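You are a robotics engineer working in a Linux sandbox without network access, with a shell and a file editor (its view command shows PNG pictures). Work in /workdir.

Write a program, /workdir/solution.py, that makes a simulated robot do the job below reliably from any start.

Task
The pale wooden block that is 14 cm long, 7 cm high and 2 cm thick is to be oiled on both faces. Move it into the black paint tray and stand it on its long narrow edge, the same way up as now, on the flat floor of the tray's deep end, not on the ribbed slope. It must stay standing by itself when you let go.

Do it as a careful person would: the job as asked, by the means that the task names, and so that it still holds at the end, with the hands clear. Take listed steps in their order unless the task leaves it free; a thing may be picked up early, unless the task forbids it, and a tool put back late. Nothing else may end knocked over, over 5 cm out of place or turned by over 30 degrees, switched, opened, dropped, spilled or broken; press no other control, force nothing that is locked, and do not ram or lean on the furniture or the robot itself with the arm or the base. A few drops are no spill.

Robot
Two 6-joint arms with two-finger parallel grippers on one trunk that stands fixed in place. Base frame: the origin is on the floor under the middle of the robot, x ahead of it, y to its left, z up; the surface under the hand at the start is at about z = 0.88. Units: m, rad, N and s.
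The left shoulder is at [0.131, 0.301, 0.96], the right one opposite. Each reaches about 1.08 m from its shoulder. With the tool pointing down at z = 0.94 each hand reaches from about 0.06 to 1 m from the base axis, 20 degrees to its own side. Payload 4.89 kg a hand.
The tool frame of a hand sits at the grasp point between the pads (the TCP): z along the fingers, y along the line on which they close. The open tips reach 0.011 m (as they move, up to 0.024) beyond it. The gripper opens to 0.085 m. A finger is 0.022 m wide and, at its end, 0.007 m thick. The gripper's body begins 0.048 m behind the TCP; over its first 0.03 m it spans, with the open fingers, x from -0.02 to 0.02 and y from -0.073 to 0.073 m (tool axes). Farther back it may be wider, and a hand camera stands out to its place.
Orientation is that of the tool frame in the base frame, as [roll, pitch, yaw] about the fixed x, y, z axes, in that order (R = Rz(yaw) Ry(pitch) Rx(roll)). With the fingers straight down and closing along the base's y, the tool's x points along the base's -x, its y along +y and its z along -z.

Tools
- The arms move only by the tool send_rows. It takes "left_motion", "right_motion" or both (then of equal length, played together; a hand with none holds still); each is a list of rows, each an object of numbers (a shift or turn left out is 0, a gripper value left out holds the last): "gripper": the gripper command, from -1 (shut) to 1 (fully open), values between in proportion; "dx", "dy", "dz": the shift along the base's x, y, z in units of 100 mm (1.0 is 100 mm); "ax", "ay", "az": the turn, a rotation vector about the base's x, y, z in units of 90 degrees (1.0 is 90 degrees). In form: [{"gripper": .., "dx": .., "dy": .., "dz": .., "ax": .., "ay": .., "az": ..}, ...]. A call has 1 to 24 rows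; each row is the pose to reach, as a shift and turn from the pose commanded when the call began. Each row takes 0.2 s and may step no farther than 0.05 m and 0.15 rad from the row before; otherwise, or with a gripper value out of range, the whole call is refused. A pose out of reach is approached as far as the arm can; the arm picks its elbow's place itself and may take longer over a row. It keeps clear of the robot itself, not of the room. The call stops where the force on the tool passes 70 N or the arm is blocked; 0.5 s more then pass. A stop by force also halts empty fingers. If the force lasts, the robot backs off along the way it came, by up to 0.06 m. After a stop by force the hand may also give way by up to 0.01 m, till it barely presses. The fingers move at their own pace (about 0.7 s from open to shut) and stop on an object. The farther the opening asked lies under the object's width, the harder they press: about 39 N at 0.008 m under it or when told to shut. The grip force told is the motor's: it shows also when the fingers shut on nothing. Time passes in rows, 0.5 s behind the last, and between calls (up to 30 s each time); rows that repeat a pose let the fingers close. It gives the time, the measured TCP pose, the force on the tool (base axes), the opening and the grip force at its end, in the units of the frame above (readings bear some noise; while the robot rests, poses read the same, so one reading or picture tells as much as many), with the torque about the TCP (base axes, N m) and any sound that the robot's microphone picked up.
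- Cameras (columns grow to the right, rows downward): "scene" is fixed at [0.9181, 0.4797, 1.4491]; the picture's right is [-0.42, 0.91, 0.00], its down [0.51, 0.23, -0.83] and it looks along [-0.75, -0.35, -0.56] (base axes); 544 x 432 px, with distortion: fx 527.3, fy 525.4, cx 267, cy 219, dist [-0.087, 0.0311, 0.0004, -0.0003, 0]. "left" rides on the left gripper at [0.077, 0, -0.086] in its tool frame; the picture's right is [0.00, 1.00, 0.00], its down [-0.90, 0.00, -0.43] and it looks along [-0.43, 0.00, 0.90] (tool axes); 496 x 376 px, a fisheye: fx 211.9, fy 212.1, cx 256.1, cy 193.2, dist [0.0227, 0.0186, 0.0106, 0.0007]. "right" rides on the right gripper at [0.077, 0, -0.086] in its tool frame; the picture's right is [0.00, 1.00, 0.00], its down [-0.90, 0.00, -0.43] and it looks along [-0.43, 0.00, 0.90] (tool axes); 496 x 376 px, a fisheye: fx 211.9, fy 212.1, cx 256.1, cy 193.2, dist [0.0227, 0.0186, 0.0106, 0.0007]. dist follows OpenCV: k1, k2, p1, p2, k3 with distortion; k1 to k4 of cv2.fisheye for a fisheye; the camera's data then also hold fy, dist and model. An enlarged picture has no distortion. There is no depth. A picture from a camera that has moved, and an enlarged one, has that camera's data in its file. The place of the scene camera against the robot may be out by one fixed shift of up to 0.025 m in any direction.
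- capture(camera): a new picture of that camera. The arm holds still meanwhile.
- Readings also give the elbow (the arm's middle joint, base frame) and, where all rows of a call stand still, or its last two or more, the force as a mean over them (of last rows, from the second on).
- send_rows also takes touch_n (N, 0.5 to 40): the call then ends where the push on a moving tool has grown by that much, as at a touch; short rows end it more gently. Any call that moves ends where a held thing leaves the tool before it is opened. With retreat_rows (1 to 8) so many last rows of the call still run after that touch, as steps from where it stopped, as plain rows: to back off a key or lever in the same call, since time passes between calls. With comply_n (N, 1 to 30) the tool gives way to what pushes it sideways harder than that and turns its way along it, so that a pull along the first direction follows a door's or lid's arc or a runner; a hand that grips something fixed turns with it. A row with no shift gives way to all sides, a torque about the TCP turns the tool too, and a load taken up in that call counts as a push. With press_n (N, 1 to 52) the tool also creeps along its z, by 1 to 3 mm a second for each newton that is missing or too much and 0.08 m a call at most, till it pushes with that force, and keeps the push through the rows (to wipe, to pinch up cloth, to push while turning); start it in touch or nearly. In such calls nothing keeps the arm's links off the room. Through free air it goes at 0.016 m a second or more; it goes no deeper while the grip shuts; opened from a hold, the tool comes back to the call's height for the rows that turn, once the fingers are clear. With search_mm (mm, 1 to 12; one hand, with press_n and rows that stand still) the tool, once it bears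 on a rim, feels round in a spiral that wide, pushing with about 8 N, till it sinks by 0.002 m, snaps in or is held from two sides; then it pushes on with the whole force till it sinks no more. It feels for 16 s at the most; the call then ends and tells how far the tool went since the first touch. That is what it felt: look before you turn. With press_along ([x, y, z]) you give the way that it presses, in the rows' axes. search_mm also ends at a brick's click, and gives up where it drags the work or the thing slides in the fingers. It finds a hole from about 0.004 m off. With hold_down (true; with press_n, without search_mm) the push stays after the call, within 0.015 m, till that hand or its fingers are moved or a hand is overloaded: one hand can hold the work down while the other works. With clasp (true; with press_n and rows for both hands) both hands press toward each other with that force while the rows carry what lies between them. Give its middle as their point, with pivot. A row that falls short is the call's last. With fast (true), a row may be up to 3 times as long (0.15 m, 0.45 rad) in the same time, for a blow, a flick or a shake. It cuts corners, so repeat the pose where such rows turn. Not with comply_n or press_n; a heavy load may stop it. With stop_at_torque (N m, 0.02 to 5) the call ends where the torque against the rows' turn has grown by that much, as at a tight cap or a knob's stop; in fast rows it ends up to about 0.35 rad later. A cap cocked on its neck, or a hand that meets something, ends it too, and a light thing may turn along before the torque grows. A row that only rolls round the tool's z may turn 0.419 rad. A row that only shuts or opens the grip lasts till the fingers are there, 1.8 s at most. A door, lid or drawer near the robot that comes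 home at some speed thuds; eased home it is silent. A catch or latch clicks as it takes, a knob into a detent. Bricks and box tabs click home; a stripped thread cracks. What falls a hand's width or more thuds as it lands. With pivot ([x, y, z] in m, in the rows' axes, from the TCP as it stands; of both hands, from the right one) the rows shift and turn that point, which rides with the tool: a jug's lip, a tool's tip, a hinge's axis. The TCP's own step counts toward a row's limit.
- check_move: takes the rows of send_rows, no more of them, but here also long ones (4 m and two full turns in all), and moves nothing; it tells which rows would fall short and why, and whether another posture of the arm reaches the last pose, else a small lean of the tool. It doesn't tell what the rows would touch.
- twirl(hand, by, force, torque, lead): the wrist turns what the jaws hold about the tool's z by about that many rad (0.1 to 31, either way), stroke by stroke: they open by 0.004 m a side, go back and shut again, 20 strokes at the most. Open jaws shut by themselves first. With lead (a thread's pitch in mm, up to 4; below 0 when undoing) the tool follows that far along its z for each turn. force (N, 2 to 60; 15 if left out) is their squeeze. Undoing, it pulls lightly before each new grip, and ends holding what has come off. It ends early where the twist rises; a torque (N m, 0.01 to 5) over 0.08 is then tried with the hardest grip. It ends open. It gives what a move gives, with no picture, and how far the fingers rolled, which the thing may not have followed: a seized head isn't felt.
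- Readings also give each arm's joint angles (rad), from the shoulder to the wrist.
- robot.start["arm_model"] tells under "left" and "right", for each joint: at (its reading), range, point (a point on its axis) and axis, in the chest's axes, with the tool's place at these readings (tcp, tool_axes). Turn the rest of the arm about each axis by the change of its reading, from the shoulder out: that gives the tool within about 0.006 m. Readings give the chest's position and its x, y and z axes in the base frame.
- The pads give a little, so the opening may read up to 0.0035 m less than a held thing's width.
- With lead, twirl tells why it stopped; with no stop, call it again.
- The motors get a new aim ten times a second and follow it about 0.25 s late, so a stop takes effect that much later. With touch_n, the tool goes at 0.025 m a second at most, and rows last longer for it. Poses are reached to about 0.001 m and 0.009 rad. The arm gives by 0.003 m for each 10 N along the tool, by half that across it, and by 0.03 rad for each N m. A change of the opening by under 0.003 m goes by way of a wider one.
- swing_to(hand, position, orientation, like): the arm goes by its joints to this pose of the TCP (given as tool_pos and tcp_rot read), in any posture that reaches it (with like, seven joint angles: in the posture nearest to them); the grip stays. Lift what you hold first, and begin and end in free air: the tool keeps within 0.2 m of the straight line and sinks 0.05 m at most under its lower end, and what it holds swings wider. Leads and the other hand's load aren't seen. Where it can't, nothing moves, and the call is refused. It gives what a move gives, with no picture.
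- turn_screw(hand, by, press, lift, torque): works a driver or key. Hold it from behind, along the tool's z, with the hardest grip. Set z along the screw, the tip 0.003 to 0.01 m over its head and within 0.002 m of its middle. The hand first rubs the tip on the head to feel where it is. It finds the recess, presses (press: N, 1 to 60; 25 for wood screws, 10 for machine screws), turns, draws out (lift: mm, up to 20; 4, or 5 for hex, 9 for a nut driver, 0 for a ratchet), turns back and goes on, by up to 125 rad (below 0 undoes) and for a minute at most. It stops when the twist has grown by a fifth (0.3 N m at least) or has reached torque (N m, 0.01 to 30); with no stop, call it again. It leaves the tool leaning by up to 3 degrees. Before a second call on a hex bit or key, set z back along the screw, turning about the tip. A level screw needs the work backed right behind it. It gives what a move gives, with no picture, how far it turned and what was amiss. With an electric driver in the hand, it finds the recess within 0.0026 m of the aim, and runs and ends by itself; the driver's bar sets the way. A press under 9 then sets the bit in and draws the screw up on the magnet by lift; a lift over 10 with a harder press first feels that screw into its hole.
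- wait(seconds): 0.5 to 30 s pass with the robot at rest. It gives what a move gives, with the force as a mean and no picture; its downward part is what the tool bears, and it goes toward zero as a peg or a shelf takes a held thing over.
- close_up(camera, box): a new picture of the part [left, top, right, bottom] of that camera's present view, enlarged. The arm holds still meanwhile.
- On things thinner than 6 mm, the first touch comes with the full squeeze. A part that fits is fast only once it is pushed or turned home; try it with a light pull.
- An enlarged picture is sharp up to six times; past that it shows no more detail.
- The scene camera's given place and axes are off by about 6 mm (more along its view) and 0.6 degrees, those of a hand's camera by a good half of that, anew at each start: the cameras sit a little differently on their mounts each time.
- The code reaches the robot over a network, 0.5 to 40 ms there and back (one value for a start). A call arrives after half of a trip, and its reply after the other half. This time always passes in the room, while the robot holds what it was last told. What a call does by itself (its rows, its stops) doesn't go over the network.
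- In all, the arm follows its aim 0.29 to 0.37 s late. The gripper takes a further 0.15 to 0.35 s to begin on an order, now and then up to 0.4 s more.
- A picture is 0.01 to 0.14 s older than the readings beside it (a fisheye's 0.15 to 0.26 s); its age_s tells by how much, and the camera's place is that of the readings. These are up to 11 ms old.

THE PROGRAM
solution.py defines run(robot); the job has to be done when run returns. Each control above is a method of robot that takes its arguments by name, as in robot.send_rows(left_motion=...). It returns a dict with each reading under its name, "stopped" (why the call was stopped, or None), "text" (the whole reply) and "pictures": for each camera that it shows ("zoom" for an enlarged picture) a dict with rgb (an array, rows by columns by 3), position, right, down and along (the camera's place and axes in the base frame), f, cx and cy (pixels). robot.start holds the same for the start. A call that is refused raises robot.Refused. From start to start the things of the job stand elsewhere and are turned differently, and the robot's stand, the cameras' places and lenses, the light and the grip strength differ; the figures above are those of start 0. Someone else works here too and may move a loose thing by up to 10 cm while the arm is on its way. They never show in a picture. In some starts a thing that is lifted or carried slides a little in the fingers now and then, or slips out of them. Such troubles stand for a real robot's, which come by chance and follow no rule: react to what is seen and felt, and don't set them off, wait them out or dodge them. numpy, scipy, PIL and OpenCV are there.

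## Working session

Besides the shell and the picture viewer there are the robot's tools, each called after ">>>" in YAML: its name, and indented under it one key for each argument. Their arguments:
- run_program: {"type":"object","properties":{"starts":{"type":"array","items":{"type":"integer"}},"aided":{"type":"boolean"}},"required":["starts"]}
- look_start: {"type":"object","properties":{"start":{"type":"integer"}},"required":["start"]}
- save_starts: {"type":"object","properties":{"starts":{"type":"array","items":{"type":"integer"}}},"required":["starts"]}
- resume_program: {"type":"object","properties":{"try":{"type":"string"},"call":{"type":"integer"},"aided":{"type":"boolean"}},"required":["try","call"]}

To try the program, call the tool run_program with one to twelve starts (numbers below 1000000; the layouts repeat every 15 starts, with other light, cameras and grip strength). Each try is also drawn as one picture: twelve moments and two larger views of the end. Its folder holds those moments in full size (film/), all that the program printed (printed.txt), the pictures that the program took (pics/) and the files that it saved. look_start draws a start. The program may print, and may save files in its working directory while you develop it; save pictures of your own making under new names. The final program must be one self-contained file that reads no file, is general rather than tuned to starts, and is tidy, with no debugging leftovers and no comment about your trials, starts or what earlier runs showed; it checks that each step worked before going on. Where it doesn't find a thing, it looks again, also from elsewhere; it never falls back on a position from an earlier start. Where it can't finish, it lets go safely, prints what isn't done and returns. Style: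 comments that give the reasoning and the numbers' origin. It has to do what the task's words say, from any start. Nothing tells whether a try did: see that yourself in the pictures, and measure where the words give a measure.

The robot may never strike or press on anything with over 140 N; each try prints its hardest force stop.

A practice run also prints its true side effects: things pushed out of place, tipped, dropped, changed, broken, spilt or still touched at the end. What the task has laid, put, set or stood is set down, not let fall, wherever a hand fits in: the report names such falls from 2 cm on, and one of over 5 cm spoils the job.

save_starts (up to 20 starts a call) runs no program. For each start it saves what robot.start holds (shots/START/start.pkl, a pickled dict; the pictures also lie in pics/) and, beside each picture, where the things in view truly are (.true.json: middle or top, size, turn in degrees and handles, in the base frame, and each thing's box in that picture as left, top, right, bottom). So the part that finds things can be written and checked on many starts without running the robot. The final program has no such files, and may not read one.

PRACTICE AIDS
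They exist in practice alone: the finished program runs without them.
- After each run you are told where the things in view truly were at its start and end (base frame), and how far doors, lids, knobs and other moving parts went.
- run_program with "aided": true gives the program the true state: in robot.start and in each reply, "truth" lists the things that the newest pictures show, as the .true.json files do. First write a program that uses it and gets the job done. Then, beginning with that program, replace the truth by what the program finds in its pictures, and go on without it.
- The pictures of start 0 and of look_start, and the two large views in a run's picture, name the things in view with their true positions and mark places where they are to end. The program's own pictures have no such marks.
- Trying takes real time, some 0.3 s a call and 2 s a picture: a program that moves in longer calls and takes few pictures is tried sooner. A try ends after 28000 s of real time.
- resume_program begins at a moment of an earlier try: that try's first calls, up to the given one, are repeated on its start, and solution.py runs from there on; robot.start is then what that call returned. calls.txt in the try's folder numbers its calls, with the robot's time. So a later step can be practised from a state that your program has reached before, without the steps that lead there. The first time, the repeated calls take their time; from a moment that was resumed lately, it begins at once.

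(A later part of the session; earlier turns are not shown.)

```bash
cd /workdir && sed -n 780,1125p solution.py
```

```text
        """Measure the resting block anew; somebody may have shifted or turned it."""
        freedom = np.r_[0.012, 0.012, 0.012, 0.01 + 0.2 * np.abs(self.block.axes[2])]
        found, quality = BLOCK.search([view], places_around(
            self.block.pos, 0.13, 0.13, 0.005, self.block.pos[2:]),
            yaws(6) @ self.block.axes, freedom, 4)
        if not (believable(found, quality / GOOD_BLOCK, self.block) and self.adopt(found, [view])):
            raise Trouble("the block isn't where it was")

    # ---- picking up

    def choose_grasp(self):
        """The best hand and grasp for the block as it lies, and whether the fingers have room."""
        options = []
        for hand, grasp in itertools.product(SIDE, grasps()):
            tool = self.block @ grasp.pose
            lean, _, twist = self.hands.posture(hand, tool)
            reach = min(self.hands.spare_reach(hand, backed(tool, back).pos) for back in (0, 0.14))
            # Held over a face, the top edge has to come round to the other hand
            # without the wrist meeting its stop at 3.05 rad.
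            wrong_way_round = grasp.pose.axes[2, 1] * SIDE[hand] > 0.5
            if np.linalg.norm(lean) > 0.8 or abs(twist) > 2.8 or reach < 0 or wrong_way_round:
                continue
            room = clearance(self.tray, tool, grasp.gap)
            placer = hand if grasp.cost < 1 else OTHER[hand]
            cost = grasp.cost + 0.02 * abs(twist) - 0.3 * reach + (self.goal(placer) is None) - 20 * min(room, 0.01)
            options.append((room < 0, cost, hand, grasp))
        if not options:
            raise Trouble("no hand can get at the block")
        cramped, _, hand, grasp = min(options, key=lambda option: option[:2])
        return hand, grasp, not cramped

    def close_in(self):
        """Come over the block in two stages, measuring it at each, till it is seen to stay put."""
        for _ in range(5):
            hand, grasp, roomy = self.choose_grasp()
            for extra in (0.07, 0.0):
                before = self.block
                self.travel(hand, self.poised(grasp, extra))
                self.measure(self.look(hand))
                if moved(before, self.block):
                    break
            else:
                return hand, grasp, roomy
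        raise Trouble("the block doesn't stay put")

    def poised(self, grasp, extra=0.0):
        """The tool 0.06 or more short of a grasp, and high enough to pass over the rim."""
        tool = self.block @ grasp.pose
        return backed(tool, max(0.06, RIM_Z + 0.04 - tool.pos[2]) + extra)

    def pick(self):
        hands = self.hands
        hand, grasp, roomy = self.close_in()
        if not roomy and self.drag_clear(hand):
            self.find_block()
            hand, grasp, _ = self.close_in()
        tool = self.block @ grasp.pose
        hands.grip(hand, grasp.gap)
        hands.move({hand: self.poised(grasp)})
        if hands.move({hand: backed(tool, -grasp.feel)}, 0.025, touch_n=TOUCH):
            if tool.local(hands.tool(hand).pos)[2] < -0.005:
                raise Trouble("the fingers met something on the way down")
            # The tips stand on the ground, and come 0.005 forward as they close.
            hands.move({hand: backed(hands.tool(hand), 0.006)})
        self.take_hold(hand, grasp.width)
        # Somebody may have slid it lengthwise since the last look.
        self.calibrate_camera(np.arange(-0.06, 0.061, 0.004))

    def drag_clear(self, hand):
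        """Slide the block away from the tray's wall with shut fingers, to make room for them."""
        x, y, _ = self.tray.local(self.block.pos)
        inside = inward(self.tray, self.block.pos) > 0
        # In the deep end, the open gripper fits over the block between x = -0.09 and -0.08.
        clear = (np.clip(x, -0.083, 0.08), np.clip(y, -0.02, 0.02)) if inside else (1.2 * x, 1.2 * y)
        shift = self.tray.axes @ np.r_[np.subtract(clear, (x, y)), 0]
        if np.linalg.norm(shift) < 0.006:
            return False
        hands = self.hands
        heading = Pose(self.block.pos, hands.tool(hand).axes @ DOWN).yaw
        over = pointing(np.r_[self.block.pos[:2], max(hands.tool(hand).pos[2], RIM_Z + 0.05)], heading)
        hands.move({hand: over})
        hands.grip(hand, 0)
        if hands.move({hand: Pose(self.block.pos + 0.02 * UP, over.axes)}, 0.025, touch_n=3):
            hands.move({hand: shifted(hands.tool(hand), shift)}, 0.02, press_n=4)
        self.clear_hands()
        return True

    def take_hold(self, hand, width):
        """Close in two steps: fingers that shut on nothing run their tips into the bench."""
        for gap in (width - 0.012, 0):
            self.hands.grip(hand, gap)
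            if abs(self.hands.gap(hand) - width) > 0.005:
                raise Trouble("the fingers didn't close on the block")
        tool = self.hands.tool(hand)
        self.holder, self.held = hand, pinched(tool.inverse() @ self.block)
        self.block = tool @ self.held

    def calibrate_camera(self, slides=(0.0,)):
        """Newly gripped, the block is at a known depth and midway between the pads.

        What the picture says otherwise is the error of the camera's mount; only
        the place along the block is taken from the picture.
        """
        hand, tool = self.holder, self.hands.tool(self.holder)
        places = self.block.pos + np.outer(slides, tool.axes[:, 0])
        seen, quality = BLOCK.search([self.look(hand)], places, self.block.axes[None], SHIFTING, 2)
        if quality > 0.85:
            error = tool.local(seen.pos) - self.held.pos
            if np.abs(error[1:]).max() < MOUNT_ERROR:
                self.hands.camera_fix[hand] -= error * (0, 1, 1)
                self.held = shifted(self.held, error * (1, 0, 0))

    # ---- carrying

    def track_held(self, view, good=0.85):
        """Measure how the block sits in the fingers; it can slide and swing between the pads.

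        Seen edge-on, a block swung far over looks much like an upright one.  So the
        nearest guesses go first, and only fits near the last pose count, or up to
        0.055 deeper, where the fingertips end.
        """
        if not self.still_held():
            raise Trouble("the block slipped out of the fingers")
        tool = self.hands.tool(self.holder)
        self.block = tool @ self.held
        freedom = np.ravel(((0.02, 0.003, 0.02), (0.005, 0.2, 0.01)) @ np.abs(self.held.axes))
        for sink, swing, slide in grid((0, 0.012, 0.024, 0.04), (0, -0.25, 0.25), (0, -0.012, 0.012)):
            found = tool @ Pose(np.array([slide, 0, sink]), turn((0, swing, 0))) @ self.held
            for _ in range(2):
                found = BLOCK.refine([view], found, freedom)
            slid = tool.local(found.pos) - self.held.pos
            if (BLOCK.quality([view], found) > good and angle_between(found, self.block) < 0.6
                    and abs(slid[0]) < 0.035 and -0.03 < slid[2] < 0.055):
                self.held = pinched(tool.inverse() @ found)
                self.block = tool @ self.held
                return

    def still_held(self):
        return self.hands.gap(self.holder) > THICK - 0.006

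    def lift(self, z):
        """Raise the block till its lowest corner is at z, also if it slides meanwhile."""
        hands, hand = self.hands, self.holder
        for _ in range(3):
            rise = z - foot(hands.tool(hand) @ self.held)
            if rise < 0.005:
                return
            hands.move({hand: shifted(hands.tool(hand), rise * UP)}, CARRY_SPEED)
            self.track_held(self.look(hand))

    def meeting_point(self):
        """The nearest place that both hands reach, well in from the bench's edge.

        It keeps 0.12 from the tray's rim, off which a slipping block would bounce far.
        """
        spots = places_around((0.56, 0.0), 0.08, 0.34, 0.02, [MEETING_Z])
        near_rim = np.maximum(0.12 - np.abs(inward(self.tray, spots)), 0)
        return spots[np.argmin(np.linalg.norm((spots - self.block.pos)[:, :2], axis=1) + 10 * near_rim)]

    def hand_over(self):
        """Let the other hand take the block by its top, the two leaning 45 degrees toward each other."""
        hands, giver, taker, side = self.hands, self.holder, OTHER[self.holder], SIDE[self.holder]
        self.lift(CARRY_Z)
        meeting, given = self.meeting_point(), self.held.inverse()
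        # 0.065 between the two grips lets one gripper's body pass the other's knuckles.
        grasp = shifted(TOP, (given.pos[0] - np.copysign(0.065, given.pos[0]), 0, 0))
        a, b = given.axes[:, 2], grasp.axes[:, 2]
        axes = Rot.align_vectors([-UP, (0, side, 0)], [unit(a + b), unit(b - a)])[0].as_matrix()
        self.travel(giver, Pose(meeting, axes) @ given, CARRY_SPEED)
        self.block = hands.tool(giver) @ self.held
        hands.grip(taker, NARROW)
        # The grain may be on the face that lay underneath: look at it level, from 0.22 away.
        hands.move({taker: pointing(meeting + (0.04, -side * 0.14, -0.03), 0.0, (side * 1.15, 0, 0))})
        if self.correct_top([self.look(taker)]):
            self.held = self.held @ UPSIDE_DOWN
            raise Trouble("the block was picked up the wrong way round")
        grasp = min((grasp, grasp @ HALF_TURN), key=lambda pose: abs(hands.twist(taker, self.block @ pose)))
        hands.move({taker: backed(self.block @ grasp, 0.1)})
        # The taker has the better view, though the giver's finger hides a third of the outline.
        self.track_held(self.look(taker), 0.55)
        tool = self.block @ grasp
        hands.move({taker: backed(tool, 0.06)})
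        if hands.move({taker: tool}, 0.025, touch_n=TOUCH):
            raise Trouble("the hands met as the block was handed over")
        self.take_hold(taker, THICK)
        self.withdraw(giver)
        self.calibrate_camera()

    # ---- setting down

    def goal(self, hand):
        """The block's pose in the middle of the flat floor, or up to 0.02 nearer for a long reach."""
        for off in (0.0, 0.01, 0.02):
            side = np.sign(self.tray.local(self.hands.base[hand])[1])
            x, y, _ = self.tray.at((np.mean(FLOOR_X), side * off, 0))
            if self.hands.spare_reach(hand, np.array([x, y, CARRY_Z + 0.045])) > 0:
                return Pose(np.array([x, y, FLOOR_Z + HEIGHT / 2]), self.tray.axes @ turn(np.pi / 2 * UP))
        return None

    def in_deep_end(self, block, margin=0.0):
        x, y, _ = self.tray.local(block.at(BLOCK.corners)).T
        return (x.min() > FLOOR_X[0] - margin and x.max() < FLOOR_X[1] + margin
                and np.abs(y).max() < FLOOR_HALF_WIDTH + margin)

    def tool_for(self, target):
        """The holder's pose that puts the block at target, whichever way round is the smaller turn."""
        hands, hand = self.hands, self.holder
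        if tilt(Pose(np.zeros(3), DOWN @ self.held.axes)) > 0.5:
            raise Trouble("the block has swung too far in the fingers")
        now = hands.twist(hand, hands.tool(hand))
        poses = [pose @ self.held.inverse() for pose in (target, target @ HALF_TURN)]
        # The wrist turns 3.05 rad each way; 2.6 leaves room for corrections.
        return min((pose for pose in poses if abs(hands.twist(hand, pose)) < 2.6),
                   key=lambda pose: abs(hands.twist(hand, pose) - now))

    def place(self):
        """Carry the block over the deep end, lower it to 0.018 over the floor, and set it down.

        The tray and the grip are checked after each move, and the next goes by that.
        """
        hands, hand = self.hands, self.holder
        for _ in range(8):
            goal = self.goal(hand)
            if goal is None:
                raise Trouble(f"the deep end is out of the {hand} hand's reach")
            inside = self.in_deep_end(self.block, 0.005)
            height = FLOOR_Z + 0.018 if inside else CARRY_Z
            self.lift(height)
            target = self.tool_for(shifted(goal, (height - FLOOR_Z) * UP))
            if not inside:
                self.travel(hand, target, CARRY_SPEED)
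            elif hands.move({hand: target}, 0.025, touch_n=TOUCH):
                self.lift(CARRY_Z)
            views = [self.look(h) for h in (hand, OTHER[hand])]
            self.track_held(views[0])
            if not self.track_tray(views):
                self.tray_known = False
                raise Trouble("the tray isn't where it was")
            if inside and self.in_deep_end(self.block) and foot(self.block) < FLOOR_Z + 0.03 and self.set_down():
                return
        raise Trouble("the block couldn't be brought down on the tray's floor")

    def set_down(self):
        """Lower the block, levelled, till it is felt to bear on the floor; only then let go."""
        hands, hand = self.hands, self.holder
        sunk = Pose(np.r_[self.block.pos[:2], FLOOR_Z + HEIGHT / 2 - MOUNT_ERROR], turn(self.block.yaw * UP))
        touched = hands.move({hand: self.tool_for(sunk)}, 0.015, touch_n=TOUCH)
        self.track_held(self.look(hand))
        # The slope begins 0.023 over the floor.  Off level by 0.09 rad, the middle has 0.006 left to sink.
        if not touched or foot(self.block) > FLOOR_Z + 0.018 or tilt(self.block) > 0.09:
            return False
        self.withdraw(hand)
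        self.block = Pose(np.r_[self.block.pos[:2], FLOOR_Z + HEIGHT / 2], turn(self.block.yaw * UP))
        return True

    def withdraw(self, hand):
        """Open only as far as clears the block, for a wall may be near, and back out."""
        hands = self.hands
        hands.grip(hand, min(OPEN, hands.gap(hand) + 0.02))
        if hand == self.holder:
            self.holder = None
        hands.move({hand: backed(hands.tool(hand), 0.12)}, 0.1)
        hands.grip(hand, OPEN)

    def check_result(self, hand):
        """With the fingers clear, the block has to be seen standing on the flat floor."""
        views = [self.look(h) for h in (hand, OTHER[hand])]
        self.track_tray(views)
        seen = BLOCK.refine(views[:1], self.block, (0.01, 0.01, 0.004, 0, 0.05, 0.1))
        if not (BLOCK.quality(views[:1], seen) > GOOD_BLOCK and self.in_deep_end(seen, 0.005)
                and np.linalg.norm(seen.pos - self.block.pos) < 0.025 and tilt(seen) < 0.1):
            raise Trouble("the block isn't seen standing in the deep end")

    # ---- after a trouble

    def clear_hands(self):
        """Note where a lost block fell, and bring the empty hands up and open."""
        hands = self.hands
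        if self.holder and not self.still_held():
            self.block = shifted(hands.tool(self.holder) @ self.held, -hands.overshoot.get(self.holder, np.zeros(3)))
            self.holder = None
        for hand in SIDE:
            if hand != self.holder and (hands.tool(hand).pos[2] < 1.04 or hands.gap(hand) < OPEN - 0.005):
                self.withdraw(hand)

    def free_spot(self):
        """A patch of bare bench near the block, within both hands' reach if there is one."""
        spots = places_around((0.5, 0.0), 0.2, 0.5, 0.02, [BENCH_Z])
        patches = spots[:, None] + places_around((0, 0), 0.1, 0.06, 0.01, [0])
        bare = np.any([np.logical_and(*view.sample(view.bare, patches)) for view in self.overview], axis=0)
        bare &= inward(self.tray, patches) < -0.02

        def cost(i):
            short = {hand: max(0, -self.hands.spare_reach(hand, spots[i] + 0.19 * UP)) for hand in SIDE}
            return (np.linalg.norm(spots[i] - self.block.pos) + 30 * (1 - bare[i].mean())
                    + 100 * short[self.holder] + 10 * short[OTHER[self.holder]])
        return spots[min(range(len(spots)), key=cost)]

    def park(self):
        """Put the block down on the bench by touch, for a fresh grip or for the other hand."""
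        hands, hand = self.hands, self.holder
        self.lift(CARRY_Z + 0.01)
        spot, height = self.free_spot(), hands.tool(hand).pos[2]
        hands.move({hand: pointing(np.r_[spot[:2], height]),
                    OTHER[hand]: pointing((0.45, spot[1] - 0.45 * SIDE[hand], 1.2))}, CARRY_SPEED)
        hands.move({hand: pointing(spot + 0.01 * UP)}, 0.025, touch_n=TOUCH)
        self.block = hands.tool(hand) @ self.held
        self.withdraw(hand)

    # ---- all in order

    def attempt(self):
        if self.holder:
            self.park()
        if not self.tray_known:
            self.find_tray()
        self.find_block()
        self.pick()
        if self.held.axes[2, 2] > -0.7:
            self.hand_over()
        hand = self.holder
        self.place()
        self.check_result(hand)


def run(robot):
    job = Job(robot)
    for _ in range(ATTEMPTS):
        try:
            job.clear_hands()
            job.attempt()
        except Trouble as trouble:
            print(f"Setback: {trouble}.")
        else:
            print("Done: the block stands on the floor of the tray's deep end.")
            return
    try:
        job.clear_hands()
        if job.holder:
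            job.park()
    except Trouble as trouble:
        print(f"The hands couldn't be cleared: {trouble}.")
    print("Not done: the block doesn't stand in the tray's deep end.")
```

>>> run_program:
  starts: [224,225,226,227,228,229,230,231,232,233,234,235]

```text
start 224: the program ran to its end; ended at 53 s after 39 calls; force stops 0; side effects: none; picture: runs/023_start224/film.png
truly, at the start (base frame, m): maple offcut middle [0.337, 0.386, 0.915], turned -34.0 degrees; paint tray top [0.565, -0.141, 0.884], turned 161.0 degrees; paint tray middle [0.465, -0.107, 0.912], turned 161.0 degrees; panel with scribe moulding middle [0.67, 0.62, 0.893], turned -179.0 degrees; maple end panel middle [0.67, 0.32, 0.889], turned 88.0 degrees; ear defenders middle [0.37, 0.65, 0.921], turned 90.0 degrees; corner glue block middle [0.85, -0.062, 0.895], turned 95.0 degrees; brad nailer safety tip middle [0.918, 0.102, 1.084], slid to -0.0 (shut 0.0, open 0.006); dowel 3 middle [0.777, -0.4, 0.93], slid to 0.0 (shut -0.001, open 0.015)
truly, at the end (base frame, m): maple offcut middle [0.561, -0.139, 0.919], turned -109.0 degrees; paint tray middle [0.465, -0.107, 0.912], turned 161.0 degrees; corner glue block middle [0.85, -0.062, 0.895], turned 95.0 degrees; drawer bottom screw 4 middle [0.56, -0.797, 0.975], slid to 0.0 (shut -0.001, open 0.019); hanging cleat middle [0.61, -0.5, 0.889], turned 87.0 degrees; dowel 3 middle [0.777, -0.4, 0.93], slid to 0.0 (shut -0.001, open 0.015); spring clamp middle [0.382, -0.82, 0.892], turned 160.0 degrees; dowel 1 middle [0.783, -0.56, 0.93], slid to 0.0 (shut -0.001, open 0.015); dowel 2 middle [0.78, -0.48, 0.93], slid to 0.0 (shut -0.001, open 0.015); dowelled rail middle [0.78, -0.48, 0.899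], turned 92.0 degrees; brad nailer safety tip middle [0.918, 0.102, 1.084], slid to -0.0 (shut 0.0, open 0.006)
truly, parts that move: brad nailer safety tip slides from 0 (shut) to 6 (open) mm: -0 at the start, -0 to -0 on the way, -0 at the end; dowel 3 slides from -1 (shut) to 15 (open) mm: 0 at the start, 0 to 0 on the way, 0 at the end; drawer bottom screw 4 slides from -1 (shut) to 19 (open) mm: 0 at the start, 0 to 0 on the way, 0 at the end; dowel 2 slides from -1 (shut) to 15 (open) mm: 0 at the start, 0 to 0 on the way, 0 at the end; dowel 1 slides from -1 (shut) to 15 (open) mm: 0 at the start, 0 to 0 on the way, 0 at the end; drawer bottom screw 3 slides from -1 (shut) to 19 (open) mm: 0 at the start, 0 to 0 on the way, 0 at the end
Done: the block stands on the floor of the tray's deep end.

start 225: the program ran to its end; ended at 79 s after 61 calls; force stops 0; side effects: none; picture: runs/023_start225/film.png
truly, at the start (base frame, m): maple offcut middle [0.385, 0.424, 0.915], turned 165.0 degrees; paint tray top [0.439, 0.042, 0.884], turned -94.0 degrees; ear defenders middle [0.42, 0.65, 0.921], turned 90.0 degrees; paint tray middle [0.432, -0.063, 0.912], turned -94.0 degrees; panel with scribe moulding middle [0.72, 0.62, 0.893], turned -179.0 degrees; maple end panel middle [0.72, 0.32, 0.889], turned 88.0 degrees
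truly, at the end (base frame, m): maple offcut middle [0.436, 0.038, 0.919], turned 177.0 degrees; paint tray top [0.439, 0.042, 0.884], turned -94.0 degrees; paint tray middle [0.432, -0.063, 0.912], turned -94.0 degrees; hanging cleat middle [0.66, -0.5, 0.889], turned 87.0 degrees; drawer bottom screw 4 middle [0.61, -0.797, 0.975], slid to 0.0 (shut -0.001, open 0.019); maple end panel middle [0.72, 0.32, 0.889], turned 88.0 degrees
truly, parts that move: drawer bottom screw 4 slides from -1 (shut) to 19 (open) mm: 0 at the start, 0 to 0 on the way, 0 at the end
Setback: the block slipped out of the fingers.
Done: the block stands on the floor of the tray's deep end.

start 226: the program ran to its end; ended at 50 s after 38 calls; force stops 0; side effects: none; picture: runs/023_start226/film.png
truly, at the start (base frame, m): maple offcut middle [0.51, 0.253, 0.915], turned 137.0 degrees; paint tray top [0.458, -0.077, 0.884], turned 9.0 degrees; maple end panel middle [0.72, 0.32, 0.889], turned 88.0 degrees; paint tray middle [0.562, -0.061, 0.912], turned 9.0 degrees; ear defenders middle [0.42, 0.65, 0.921], turned 90.0 degrees; panel with scribe moulding middle [0.72, 0.62, 0.893], turned -179.0 degrees
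truly, at the end (base frame, m): maple offcut middle [0.461, -0.083, 0.919], turned 98.0 degrees; paint tray top [0.458, -0.077, 0.884], turned 9.0 degrees; paint tray middle [0.562, -0.061, 0.912], turned 9.0 degrees; hanging cleat middle [0.66, -0.5, 0.889], turned 87.0 degrees; drawer bottom screw 4 middle [0.61, -0.797, 0.975], slid to 0.0 (shut -0.001, open 0.019); dowel 2 middle [0.83, -0.48, 0.93], slid to 0.0 (shut -0.001, open 0.015); dowel 1 middle [0.833, -0.56, 0.93], slid to 0.0 (shut -0.001, open 0.015); dowel 3 middle [0.827, -0.4, 0.93], slid to 0.0 (shut -0.001, open 0.015); dowelled rail middle [0.83, -0.48, 0.899], turned 92.0 degrees
truly, parts that move: brad nailer safety tip slides from 0 (shut) to 6 (open) mm: -0 at the start, -0 to -0 on the way, -0 at the end; dowel 2 slides from -1 (shut) to 15 (open) mm: 0 at the start, 0 to 0 on the way, 0 at the end; drawer bottom screw 4 slides from -1 (shut) to 19 (open) mm: 0 at the start, 0 to 0 on the way, 0 at the end; dowel 3 slides from -1 (shut) to 15 (open) mm: 0 at the start, 0 to 0 on the way, 0 at the end; dowel 1 slides from -1 (shut) to 15 (open) mm: 0 at the start, 0 to 0 on the way, 0 at the end
Done: the block stands on the floor of the tray's deep end.

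start 227: the program ran to its end; ended at 51 s after 39 calls; force stops 0; side effects: none; picture: runs/023_start227/film.png
truly, at the start (base frame, m): maple offcut middle [0.404, 0.524, 0.915], turned -168.0 degrees; paint tray top [0.66, 0.022, 0.884], turned -101.0 degrees; paint tray middle [0.64, -0.082, 0.912], turned -101.0 degrees; ear defenders middle [0.42, 0.7, 0.921], turned 90.0 degrees; maple end panel middle [0.72, 0.37, 0.889], turned 88.0 degrees; brad nailer safety tip middle [0.968, 0.152, 1.084], slid to -0.0 (shut 0.0, open 0.006); corner glue block middle [0.947, -0.07, 0.895], turned 95.0 degrees; cedar shim middle [0.9, 0.25, 0.884], turned 94.0 degrees; panel with scribe moulding middle [0.72, 0.67, 0.893], turned -179.0 degrees
truly, at the end (base frame, m): maple offcut middle [0.659, 0.016, 0.919], turned 170.0 degrees; paint tray top [0.66, 0.022, 0.884], turned -101.0 degrees; paint tray middle [0.64, -0.082, 0.912], turned -101.0 degrees; hanging cleat middle [0.66, -0.45, 0.889], turned 87.0 degrees; drawer bottom screw 4 middle [0.61, -0.747, 0.975], slid to 0.0 (shut -0.001, open 0.019); corner glue block middle [0.947, -0.07, 0.895], turned 95.0 degrees; brad nailer safety tip middle [0.968, 0.152, 1.084], slid to -0.0 (shut 0.0, open 0.006); dowel 1 middle [0.833, -0.51, 0.93], slid to 0.0 (shut -0.001, open 0.015); dowel 2 middle [0.83, -0.43, 0.93], slid to 0.0 (shut -0.001, open 0.015); cedar shim middle [0.9, 0.25, 0.884], turned 94.0 degrees; dowelled rail middle [0.83, -0.43, 0.899], turned 92.0 degrees; dowel 3 middle [0.827, -0.35, 0.93], slid to 0.0 (shut -0.001, open 0.015); maple end panel middle [0.72, 0.37, 0.889], turned 88.0 degrees; brad nailer trigger middle [1.035, 0.164, 1.034], slid to -0.0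 (shut 0.0, open 0.008); battery charger cord middle [1.053, -0.122, 0.931]; spring clamp middle [0.431, -0.77, 0.892], turned 160.0 degrees
truly, parts that move: brad nailer safety tip slides from 0 (shut) to 6 (open) mm: -0 at the start, -0 to -0 on the way, -0 at the end; dowel 3 slides from -1 (shut) to 15 (open) mm: 0 at the start, 0 to 0 on the way, 0 at the end; drawer bottom screw 4 slides from -1 (shut) to 19 (open) mm: 0 at the start, 0 to 0 on the way, 0 at the end; dowel 1 slides from -1 (shut) to 15 (open) mm: 0 at the start, 0 to 0 on the way, 0 at the end; dowel 2 slides from -1 (shut) to 15 (open) mm: 0 at the start, 0 to 0 on the way, 0 at the end; brad nailer trigger slides from 0 (shut) to 8 (open) mm: -0 at the start, -0 to -0 on the way, -0 at the end
Done: the block stands on the floor of the tray's deep end.

start 228: the program ran to its end; ended at 49 s after 38 calls; force stops 0; side effects: none; picture: runs/023_start228/film.png
truly, at the start (base frame, m): maple offcut middle [0.544, 0.23, 0.915], turned -35.0 degrees; paint tray top [0.684, -0.08, 0.884], turned -176.0 degrees; paint tray middle [0.579, -0.087, 0.912], turned -176.0 degrees; maple end panel middle [0.77, 0.32, 0.889], turned 88.0 degrees; ear defenders middle [0.47, 0.65, 0.921], turned 90.0 degrees; panel with scribe moulding middle [0.77, 0.62, 0.893], turned -179.0 degrees; cedar shim middle [0.95, 0.2, 0.884], turned 94.0 degrees
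truly, at the end (base frame, m): maple offcut middle [0.681, -0.08, 0.919], turned -86.0 degrees; paint tray top [0.684, -0.08, 0.884], turned -176.0 degrees; paint tray middle [0.579, -0.087, 0.912], turned -176.0 degrees; corner glue block middle [0.95, -0.066, 0.895], turned 95.0 degrees; hanging cleat middle [0.71, -0.5, 0.889], turned 87.0 degrees; drawer bottom screw 4 middle [0.66, -0.797, 0.975], slid to 0.0 (shut -0.001, open 0.019); dowel 3 middle [0.877, -0.4, 0.93], slid to 0.0 (shut -0.001, open 0.015); dowel 2 middle [0.88, -0.48, 0.93], slid to 0.0 (shut -0.001, open 0.015); dowel 1 middle [0.883, -0.56, 0.93], slid to 0.0 (shut -0.001, open 0.015); cedar shim middle [0.95, 0.2, 0.884], turned 94.0 degrees; dowelled rail middle [0.88, -0.48, 0.899], turned 92.0 degrees; battery charger cord middle [1.103, -0.172, 0.931]; maple end panel middle [0.77, 0.32, 0.889], turned 88.0 degrees
truly, parts that move: drawer bottom screw 4 slides from -1 (shut) to 19 (open) mm: 0 at the start, 0 to 0 on the way, 0 at the end; dowel 2 slides from -1 (shut) to 15 (open) mm: 0 at the start, 0 to 0 on the way, 0 at the end; dowel 1 slides from -1 (shut) to 15 (open) mm: 0 at the start, 0 to 0 on the way, 0 at the end; dowel 3 slides from -1 (shut) to 15 (open) mm: 0 at the start, 0 to 0 on the way, 0 at the end; brad nailer trigger slides from 0 (shut) to 8 (open) mm: -0 at the start, -0 to -0 on the way, -0 at the end
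Done: the block stands on the floor of the tray's deep end.

start 229: the program ran to its end; ended at 47 s after 38 calls; force stops 0; side effects: none; picture: runs/023_start229/film.png
truly, at the start (base frame, m): maple offcut middle [0.439, 0.2, 0.915], turned 109.0 degrees; paint tray top [0.381, -0.048, 0.884], turned -11.0 degrees; paint tray middle [0.484, -0.069, 0.912], turned -11.0 degrees; maple end panel middle [0.72, 0.32, 0.889], turned 88.0 degrees; ear defenders middle [0.42, 0.65, 0.921], turned 90.0 degrees; panel with scribe moulding middle [0.72, 0.62, 0.893], turned -179.0 degrees; dowel 3 middle [0.827, -0.4, 0.93], slid to 0.0 (shut -0.001, open 0.015); hanging cleat middle [0.66, -0.5, 0.889], turned 87.0 degrees; corner glue block middle [0.9, -0.065, 0.895], turned 95.0 degrees
truly, at the end (base frame, m): maple offcut middle [0.383, -0.049, 0.919], turned 78.0 degrees; paint tray top [0.381, -0.048, 0.884], turned -11.0 degrees; paint tray middle [0.484, -0.069, 0.912], turned -11.0 degrees; hanging cleat middle [0.66, -0.5, 0.889], turned 87.0 degrees; drawer bottom screw 4 middle [0.61, -0.797, 0.975], slid to 0.0 (shut -0.001, open 0.019); dowel 2 middle [0.83, -0.48, 0.93], slid to 0.0 (shut -0.001, open 0.015); dowel 3 middle [0.827, -0.4, 0.93], slid to 0.0 (shut -0.001, open 0.015); dowel 1 middle [0.833, -0.56, 0.93], slid to 0.0 (shut -0.001, open 0.015)
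truly, parts that move: dowel 3 slides from -1 (shut) to 15 (open) mm: 0 at the start, 0 to 0 on the way, 0 at the end; drawer bottom screw 4 slides from -1 (shut) to 19 (open) mm: 0 at the start, 0 to 0 on the way, 0 at the end; dowel 2 slides from -1 (shut) to 15 (open) mm: 0 at the start, 0 to 0 on the way, 0 at the end; dowel 1 slides from -1 (shut) to 15 (open) mm: 0 at the start, 0 to 0 on the way, 0 at the end
Done: the block stands on the floor of the tray's deep end.

start 230: the program ran to its end; ended at 51 s after 39 calls; force stops 0; side effects: none; picture: runs/023_start230/film.png
truly, at the start (base frame, m): maple offcut middle [0.374, 0.242, 0.915], turned -9.0 degrees; paint tray top [0.619, -0.21, 0.884], turned 92.0 degrees; dowel 3 middle [0.777, -0.45, 0.93], slid to 0.0 (shut -0.001, open 0.015); paint tray middle [0.616, -0.105, 0.912], turned 92.0 degrees; corner glue block middle [0.85, -0.225, 0.895], turned 95.0 degrees; maple end panel middle [0.67, 0.27, 0.889], turned 88.0 degrees; dowel 2 middle [0.78, -0.53, 0.93], slid to 0.0 (shut -0.001, open 0.015); hanging cleat middle [0.61, -0.55, 0.889], turned 87.0 degrees; dowelled rail middle [0.78, -0.53, 0.899], turned 92.0 degrees; dowel 1 middle [0.783, -0.61, 0.93], slid to 0.0 (shut -0.001, open 0.015); battery charger cord middle [1.003, -0.222, 0.931]; battery charger plug middle [1.034, -0.15, 1.0], turned -90.0 degrees; ear defenders middle [0.37, 0.6, 0.921], turned 90.0 degrees; battery pack middle [1.04, -0.4, 0.954], turned -90.0 degrees; panel with scribe moulding middle [0.67, 0.57, 0.893], turned -179.0 degrees; battery charger middle [1.04, -0.43, 0.905], turned -90.0 degrees
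truly, at the end (base frame, m): maple offcut middle [0.619, -0.207, 0.919], turned 2.0 degrees; paint tray top [0.619, -0.21, 0.884], turned 92.0 degrees; paint tray middle [0.616, -0.105, 0.912], turned 92.0 degrees; corner glue block middle [0.85, -0.225, 0.895], turned 95.0 degrees; dowel 3 middle [0.777, -0.45, 0.93], slid to 0.0 (shut -0.001, open 0.015); drawer bottom screw 4 middle [0.56, -0.847, 0.975], slid to 0.0 (shut -0.001, open 0.019); hanging cleat middle [0.61, -0.55, 0.889], turned 87.0 degrees; dowel 1 middle [0.783, -0.61, 0.93], slid to 0.0 (shut -0.001, open 0.015); dowel 2 middle [0.78, -0.53, 0.93], slid to 0.0 (shut -0.001, open 0.015); drawer bottom screw 3 middle [0.765, -0.833, 0.975], slid to 0.0 (shut -0.001, open 0.019); dowelled rail middle [0.78, -0.53, 0.899], turned 92.0 degrees; battery charger cord middle [1.003, -0.222, 0.931]; flat carpenter pencil middle [0.85, -0.73, 0.883], turned 160.0 degrees; upturned drawer box middle [0.67, -0.95, 0.924], turned 94.0 degrees; glue gun trigger middle [0.994, -0.687, 1.034], slid to -0.0 (shut 0.0, open 0.008); cedar shim middle [0.85, 0.15, 0.884], turned 94.0 degrees
truly, parts that move: dowel 3 slides from -1 (shut) to 15 (open) mm: 0 at the start, 0 to 0 on the way, 0 at the end; dowel 2 slides from -1 (shut) to 15 (open) mm: 0 at the start, 0 to 0 on the way, 0 at the end; dowel 1 slides from -1 (shut) to 15 (open) mm: 0 at the start, 0 to 0 on the way, 0 at the end; brad nailer safety tip slides from 0 (shut) to 6 (open) mm: -0 at the start, -0 to -0 on the way, -0 at the end; brad nailer trigger slides from 0 (shut) to 8 (open) mm: -0 at the start, -0 to -0 on the way, -0 at the end; orbital sander switch turns from 0 (shut) to 50 (open) degrees: -0 at the start, -0 to -0 on the way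, -0 at the end; glue gun trigger slides from 0 (shut) to 8 (open) mm: -0 at the start, -0 to -0 on the way, -0 at the end; cordless driver chuck turns from 0 (shut) to 360 (open) degrees: -0 at the start, -0 to -0 on the way, -0 at the end
Done: the block stands on the floor of the tray's deep end.

start 231: the program ran to its end; ended at 49 s after 39 calls; force stops 0; side effects: none; picture: runs/023_start231/film.png
truly, at the start (base frame, m): maple offcut middle [0.414, 0.326, 0.915], turned -163.0 degrees; paint tray top [0.433, -0.013, 0.884], turned -65.0 degrees; dowel 3 middle [0.827, -0.4, 0.93], slid to 0.0 (shut -0.001, open 0.015); hanging cleat middle [0.66, -0.5, 0.889], turned 87.0 degrees; paint tray middle [0.477, -0.109, 0.912], turned -65.0 degrees; maple end panel middle [0.72, 0.32, 0.889], turned 88.0 degrees; ear defenders middle [0.42, 0.65, 0.921], turned 90.0 degrees; dowelled rail middle [0.83, -0.48, 0.899], turned 92.0 degrees; panel with scribe moulding middle [0.72, 0.62, 0.893], turned -179.0 degrees; corner glue block middle [0.9, -0.177, 0.895], turned 95.0 degrees; dowel 1 middle [0.833, -0.56, 0.93], slid to 0.0 (shut -0.001, open 0.015); battery charger cord middle [1.053, -0.172, 0.931]
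truly, at the end (base frame, m): maple offcut middle [0.435, -0.016, 0.919], turned -155.0 degrees; paint tray top [0.433, -0.013, 0.884], turned -65.0 degrees; paint tray middle [0.477, -0.109, 0.912], turned -65.0 degrees; hanging cleat middle [0.66, -0.5, 0.889], turned 87.0 degrees; drawer bottom screw 4 middle [0.61, -0.797, 0.975], slid to 0.0 (shut -0.001, open 0.019); spring clamp middle [0.431, -0.82, 0.892], turned 160.0 degrees; dowel 2 middle [0.83, -0.48, 0.93], slid to 0.0 (shut -0.001, open 0.015); dowel 1 middle [0.833, -0.56, 0.93], slid to 0.0 (shut -0.001, open 0.015)
truly, parts that move: dowel 3 slides from -1 (shut) to 15 (open) mm: 0 at the start, 0 to 0 on the way, 0 at the end; dowel 1 slides from -1 (shut) to 15 (open) mm: 0 at the start, 0 to 0 on the way, 0 at the end; drawer bottom screw 4 slides from -1 (shut) to 19 (open) mm: 0 at the start, 0 to 0 on the way, 0 at the end; dowel 2 slides from -1 (shut) to 15 (open) mm: 0 at the start, 0 to 0 on the way, 0 at the end
Done: the block stands on the floor of the tray's deep end.

start 232: the program ran to its end; ended at 76 s after 57 calls; force stops 0; side effects: none; picture: runs/023_start232/film.png
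truly, at the start (base frame, m): maple offcut middle [0.372, 0.251, 0.915], turned -29.0 degrees; paint tray top [0.49, -0.167, 0.884], turned 30.0 degrees; paint tray middle [0.582, -0.115, 0.912], turned 30.0 degrees; dowel 3 middle [0.827, -0.4, 0.93], slid to 0.0 (shut -0.001, open 0.015); hanging cleat middle [0.66, -0.5, 0.889], turned 87.0 degrees; dowel 2 middle [0.83, -0.48, 0.93], slid to 0.0 (shut -0.001, open 0.015); maple end panel middle [0.72, 0.32, 0.889], turned 88.0 degrees; corner glue block middle [0.855, -0.12, 0.895], turned 95.0 degrees; dowelled rail middle [0.83, -0.48, 0.899], turned 92.0 degrees; dowel 1 middle [0.833, -0.56, 0.93], slid to 0.0 (shut -0.001, open 0.015); battery charger cord middle [1.053, -0.172, 0.931]; ear defenders middle [0.42, 0.65, 0.921], turned 90.0 degrees; panel with scribe moulding middle [0.72, 0.62, 0.893], turned -179.0 degrees; cedar shim middle [0.9, 0.2, 0.884], turned 94.0 degrees
truly, at the end (base frame, m): maple offcut middle [0.492, -0.165, 0.919], turned -62.0 degrees; paint tray top [0.49, -0.167, 0.884], turned 30.0 degrees; paint tray middle [0.582, -0.115, 0.912], turned 30.0 degrees; drawer bottom screw 4 middle [0.61, -0.797, 0.975], slid to 0.0 (shut -0.001, open 0.019); hanging cleat middle [0.66, -0.5, 0.889], turned 87.0 degrees; dowel 1 middle [0.833, -0.56, 0.93], slid to 0.0 (shut -0.001, open 0.015); dowel 2 middle [0.83, -0.48, 0.93], slid to 0.0 (shut -0.001, open 0.015); corner glue block middle [0.855, -0.12, 0.895], turned 95.0 degrees; dowelled rail middle [0.83, -0.48, 0.899], turned 92.0 degrees; dowel 3 middle [0.827, -0.4, 0.93], slid to 0.0 (shut -0.001, open 0.015); spring clamp middle [0.431, -0.82, 0.892], turned 160.0 degrees; upturned drawer box middle [0.72, -0.9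, 0.924], turned 94.0 degrees
truly, parts that move: dowel 3 slides from -1 (shut) to 15 (open) mm: 0 at the start, 0 to 0 on the way, 0 at the end; dowel 2 slides from -1 (shut) to 15 (open) mm: 0 at the start, 0 to 0 on the way, 0 at the end; dowel 1 slides from -1 (shut) to 15 (open) mm: 0 at the start, 0 to 0 on the way, 0 at the end; brad nailer safety tip slides from 0 (shut) to 6 (open) mm: -0 at the start, -0 to -0 on the way, -0 at the end; drawer bottom screw 4 slides from -1 (shut) to 19 (open) mm: 0 at the start, 0 to 0 on the way, 0 at the end; drawer bottom screw 3 slides from -1 (shut) to 19 (open) mm: 0 at the start, 0 to 0 on the way, 0 at the end
Setback: the block slipped out of the fingers.
Done: the block stands on the floor of the tray's deep end.

start 233: the program ran to its end; ended at 163 s after 112 calls; force stops 0; side effects: none; picture: runs/023_start233/film.png
truly, at the start (base frame, m): maple offcut middle [0.41, 0.41, 0.915], turned -82.0 degrees; paint tray top [0.49, -0.012, 0.884], turned -111.0 degrees; ear defenders middle [0.42, 0.65, 0.921], turned 90.0 degrees; paint tray middle [0.453, -0.111, 0.912], turned -111.0 degrees; panel with scribe moulding middle [0.72, 0.62, 0.893], turned -179.0 degrees; bench vise jaw middle [0.72, 0.907, 0.963], slid to 0.0 (shut 0.0, open 0.032); maple end panel middle [0.72, 0.32, 0.889], turned 88.0 degrees
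truly, at the end (base frame, m): maple offcut middle [0.489, -0.017, 0.919], turned 159.0 degrees; paint tray top [0.49, -0.012, 0.884], turned -111.0 degrees; paint tray middle [0.453, -0.111, 0.912], turned -111.0 degrees; hanging cleat middle [0.66, -0.5, 0.889], turned 87.0 degrees; drawer bottom screw 4 middle [0.61, -0.797, 0.975], slid to 0.0 (shut -0.001, open 0.019); spring clamp middle [0.431, -0.82, 0.892], turned 160.0 degrees; maple end panel middle [0.72, 0.32, 0.889], turned 88.0 degrees; corner glue block middle [0.9, -0.083, 0.895], turned 95.0 degrees
truly, parts that move: bench vise jaw slides from 0 (shut) to 32 (open) mm: 0 at the start, 0 to 0 on the way, 0 at the end; drawer bottom screw 4 slides from -1 (shut) to 19 (open) mm: 0 at the start, 0 to 0 on the way, 0 at the end
Setback: the block isn't where it was.
Setback: the block isn't where it was.
Setback: the block isn't where it was.
Setback: the block isn't where it was.
Setback: the block isn't where it was.
Setback: the block slipped out of the fingers.
Done: the block stands on the floor of the tray's deep end.

start 234: the program ran to its end; ended at 51 s after 39 calls; force stops 0; side effects: none; picture: runs/023_start234/film.png
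truly, at the start (base frame, m): maple offcut middle [0.379, 0.221, 0.915], turned 43.0 degrees; paint tray top [0.394, -0.158, 0.884], turned 3.0 degrees; dowel 3 middle [0.827, -0.4, 0.93], slid to 0.0 (shut -0.001, open 0.015); paint tray middle [0.499, -0.153, 0.913], turned 3.0 degrees; maple end panel middle [0.72, 0.32, 0.889], turned 88.0 degrees; hanging cleat middle [0.66, -0.5, 0.889], turned 87.0 degrees; dowel 2 middle [0.83, -0.48, 0.93], slid to 0.0 (shut -0.001, open 0.015); dowelled rail middle [0.83, -0.48, 0.899], turned 92.0 degrees; dowel 1 middle [0.833, -0.56, 0.93], slid to 0.0 (shut -0.001, open 0.015); corner glue block middle [0.9, -0.051, 0.895], turned 95.0 degrees; panel with scribe moulding middle [0.72, 0.62, 0.893], turned -179.0 degrees; ear defenders middle [0.42, 0.65, 0.921], turned 90.0 degrees; battery charger cord middle [1.053, -0.172, 0.931]; cedar shim middle [0.9, 0.2, 0.884], turned 94.0 degrees; battery pack middle [1.09, -0.35, 0.954], turned -90.0 degrees
truly, at the end (base frame, m): maple offcut middle [0.396, -0.159, 0.919], turned 94.0 degrees; paint tray top [0.394, -0.158, 0.884], turned 3.0 degrees; paint tray middle [0.499, -0.153, 0.912], turned 3.0 degrees; drawer bottom screw 4 middle [0.61, -0.797, 0.975], slid to 0.0 (shut -0.001, open 0.019); hanging cleat middle [0.66, -0.5, 0.889], turned 87.0 degrees; spring clamp middle [0.431, -0.82, 0.892], turned 160.0 degrees; dowel 1 middle [0.833, -0.56, 0.93], slid to 0.0 (shut -0.001, open 0.015); dowel 2 middle [0.83, -0.48, 0.93], slid to 0.0 (shut -0.001, open 0.015)
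truly, parts that move: dowel 3 slides from -1 (shut) to 15 (open) mm: 0 at the start, 0 to 0 on the way, 0 at the end; dowel 2 slides from -1 (shut) to 15 (open) mm: 0 at the start, 0 to 0 on the way, 0 at the end; dowel 1 slides from -1 (shut) to 15 (open) mm: 0 at the start, 0 to 0 on the way, 0 at the end; drawer bottom screw 4 slides from -1 (shut) to 19 (open) mm: 0 at the start, 0 to 0 on the way, 0 at the end
Done: the block stands on the floor of the tray's deep end.

start 235: the program ran to its end; ended at 50 s after 39 calls; force stops 0; side effects: none; picture: runs/023_start235/film.png
truly, at the start (base frame, m): maple offcut middle [0.547, 0.128, 0.915], turned 137.0 degrees; paint tray top [0.456, -0.253, 0.884], turned 89.0 degrees; paint tray middle [0.457, -0.148, 0.913], turned 89.0 degrees; maple end panel middle [0.77, 0.27, 0.889], turned 88.0 degrees; corner glue block middle [0.835, -0.17, 0.895], turned 95.0 degrees; hanging cleat middle [0.71, -0.55, 0.889], turned 87.0 degrees
truly, at the end (base frame, m): maple offcut middle [0.455, -0.252, 0.919], turned 179.0 degrees; paint tray top [0.456, -0.253, 0.884], turned 89.0 degrees; paint tray middle [0.457, -0.148, 0.912], turned 89.0 degrees; spring clamp middle [0.481, -0.87, 0.892], turned 160.0 degrees; corner glue block middle [0.835, -0.17, 0.895], turned 95.0 degrees; hanging cleat middle [0.71, -0.55, 0.889], turned 87.0 degrees
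truly, parts that move: drawer bottom screw 4 slides from -1 (shut) to 19 (open) mm: 0 at the start, 0 to 0 on the way, 0 at the end
Done: the block stands on the floor of the tray's deep end.
```

View /workdir/runs/023_start233/film.png

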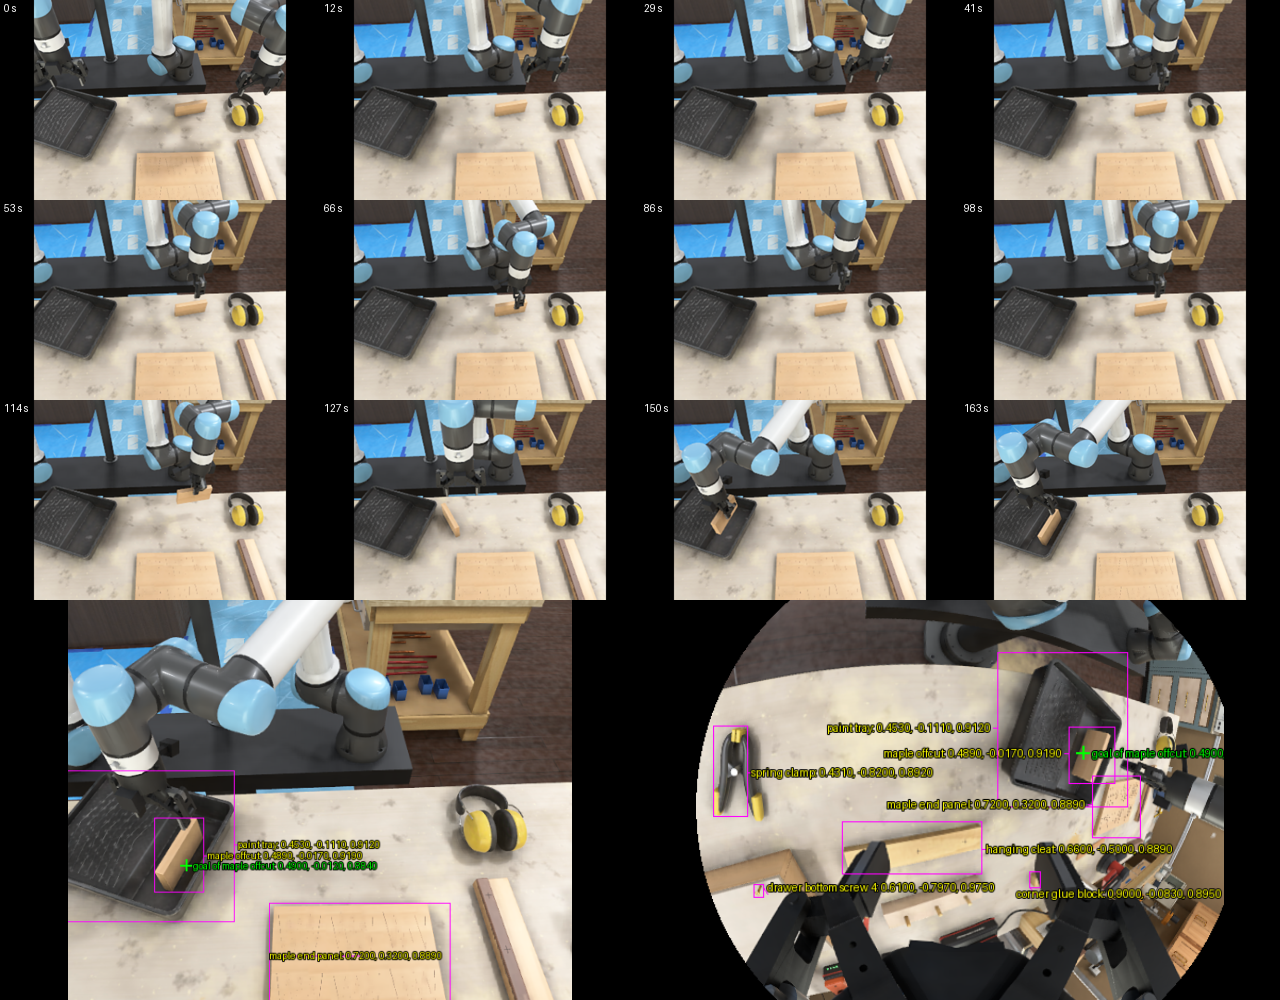

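```bash
cd /workdir && cp solution.py solution_v023.py; ls runs/023_start233 runs/023_start233/pics | head -80; cat runs/023_start233/calls.txt | head -70; cat t27.py
```

```text
runs/023_start233:
calls.txt
film
film.png
pics
printed.txt
solution.py

runs/023_start233/pics:
000_left.json
000_left.png
000_right.json
000_right.png
000_scene.json
000_scene.png
002_left.json
002_left.png
003_right.json
003_right.png
006_right.json
006_right.png
007_left.json
007_left.png
009_left.json
009_left.png
010_right.json
010_right.png
013_left.json
013_left.png
015_left.json
015_left.png
018_left.json
018_left.png
020_left.json
020_left.png
027_left.json
027_left.png
029_left.json
029_left.png
032_left.json
032_left.png
034_left.json
034_left.png
041_left.json
041_left.png
043_left.json
043_left.png
046_left.json
046_left.png
048_left.json
048_left.png
051_left.json
051_left.png
053_left.json
053_left.png
056_left.json
056_left.png
062_left.json
062_left.png
064_left.json
064_left.png
067_left.json
067_left.png
069_left.json
069_left.png
076_left.json
076_left.png
078_left.json
078_left.png
081_left.json
081_left.png
083_left.json
083_left.png
090_left.json
090_left.png
092_left.json
092_left.png
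095_left.json
095_left.png
103_left.json
1 2.7 s send_rows
2 2.7 s capture
3 2.8 s capture
4 5.5 s send_rows
5 5.5 s capture
6 5.5 s capture
7 7.9 s send_rows
8 7.9 s capture
9 8.0 s capture
10 12.1 s send_rows
11 12.1 s capture
12 14.2 s send_rows
13 14.2 s capture
14 18.7 s send_rows
15 18.7 s capture
16 20.5 s send_rows
17 20.5 s capture
18 21.4 s send_rows
19 24.0 s send_rows
20 24.9 s send_rows
21 29.2 s send_rows
22 29.2 s capture
23 31.3 s send_rows
24 31.3 s capture
25 35.8 s send_rows
26 35.8 s capture
27 37.6 s send_rows
28 37.6 s capture
29 38.5 s send_rows
30 41.2 s send_rows
31 42.0 s send_rows
32 46.3 s send_rows
33 46.3 s capture
34 48.4 s send_rows
35 48.4 s capture
36 52.9 s send_rows
37 53.0 s capture
38 57.3 s send_rows
39 57.3 s capture
40 59.4 s send_rows
41 59.4 s capture
42 63.9 s send_rows
43 63.9 s capture
44 65.7 s send_rows
45 65.7 s capture
46 66.7 s send_rows
47 69.1 s send_rows
48 70.0 s send_rows
49 74.3 s send_rows
50 74.3 s capture
51 76.4 s send_rows
52 76.4 s capture
53 81.0 s send_rows
54 81.1 s capture
55 82.8 s send_rows
56 82.8 s capture
57 83.8 s send_rows
58 86.2 s send_rows
59 87.1 s send_rows
60 91.4 s send_rows
61 91.4 s capture
62 93.5 s send_rows
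63 93.5 s capture
64 98.1 s send_rows
65 98.1 s capture
66 99.9 s send_rows
67 99.9 s capture
68 100.8 s send_rows
69 102.5 s send_rows
70 106.4 s send_rows
import json,sys,cv2,numpy as np
from solution import *
def load(d,n,cast=None,gap=0.085):
    j=json.load(open(f'{d}/pics/{n}.json')); j['rgb']=cv2.imread(f'{d}/pics/{n}.png')[...,::-1]
    r,dn,al=(np.array(j[k]) for k in('right','down','along'))
    z=unit(0.9*al-0.43*dn); y=r; x=np.cross(y,z); A=np.c_[x,y,z]
    tool=Pose(np.array(j['position'])-A@(0.077,0,-0.086),A)
    return View(j,tool,gap,cast)
if __name__=='__main__':
    d='runs/020_start203'; v0=load(d,'002_left'); print(v0.cast)
    B=Pose(np.array([0.41,0.41,0.915]),turn(np.radians(-82)*UP)); ims=[]
    for n in('018_left','025_left','028_left'):
        v=load(d,n,v0.cast)
        f,q=BLOCK.search([v],places_around(B.pos,0.13,0.13,0.005,B.pos[2:]),yaws(6)@B.axes,np.r_[0.012,0.012,0.012,0.01,0.01,0.21],4)
        print(n,np.round(f.pos,3),round(np.degrees(f.yaw),1),round(q,2))
        for s in(-0.05,0,0.05):
            px=v.project(B.at((s,0,0.035))).astype(int); px2=v.project(B.at((s,0.03,0.035))).astype(int)
            print('  ',v.picture['rgb'][px[1],px[0]],v.picture['rgb'][px2[1],px2[0]],round(float(v.wood[px[1],px[0]]),2),round(float(v.wood[px2[1],px2[0]]),2))
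        ims.append(np.vstack([v.picture['rgb'][...,::-1],cv2.cvtColor((v.wood*255).astype(np.uint8),8)]))
    cv2.imwrite('pics/s203b.png',cv2.resize(np.hstack(ims),None,fx=0.7,fy=0.7))
```

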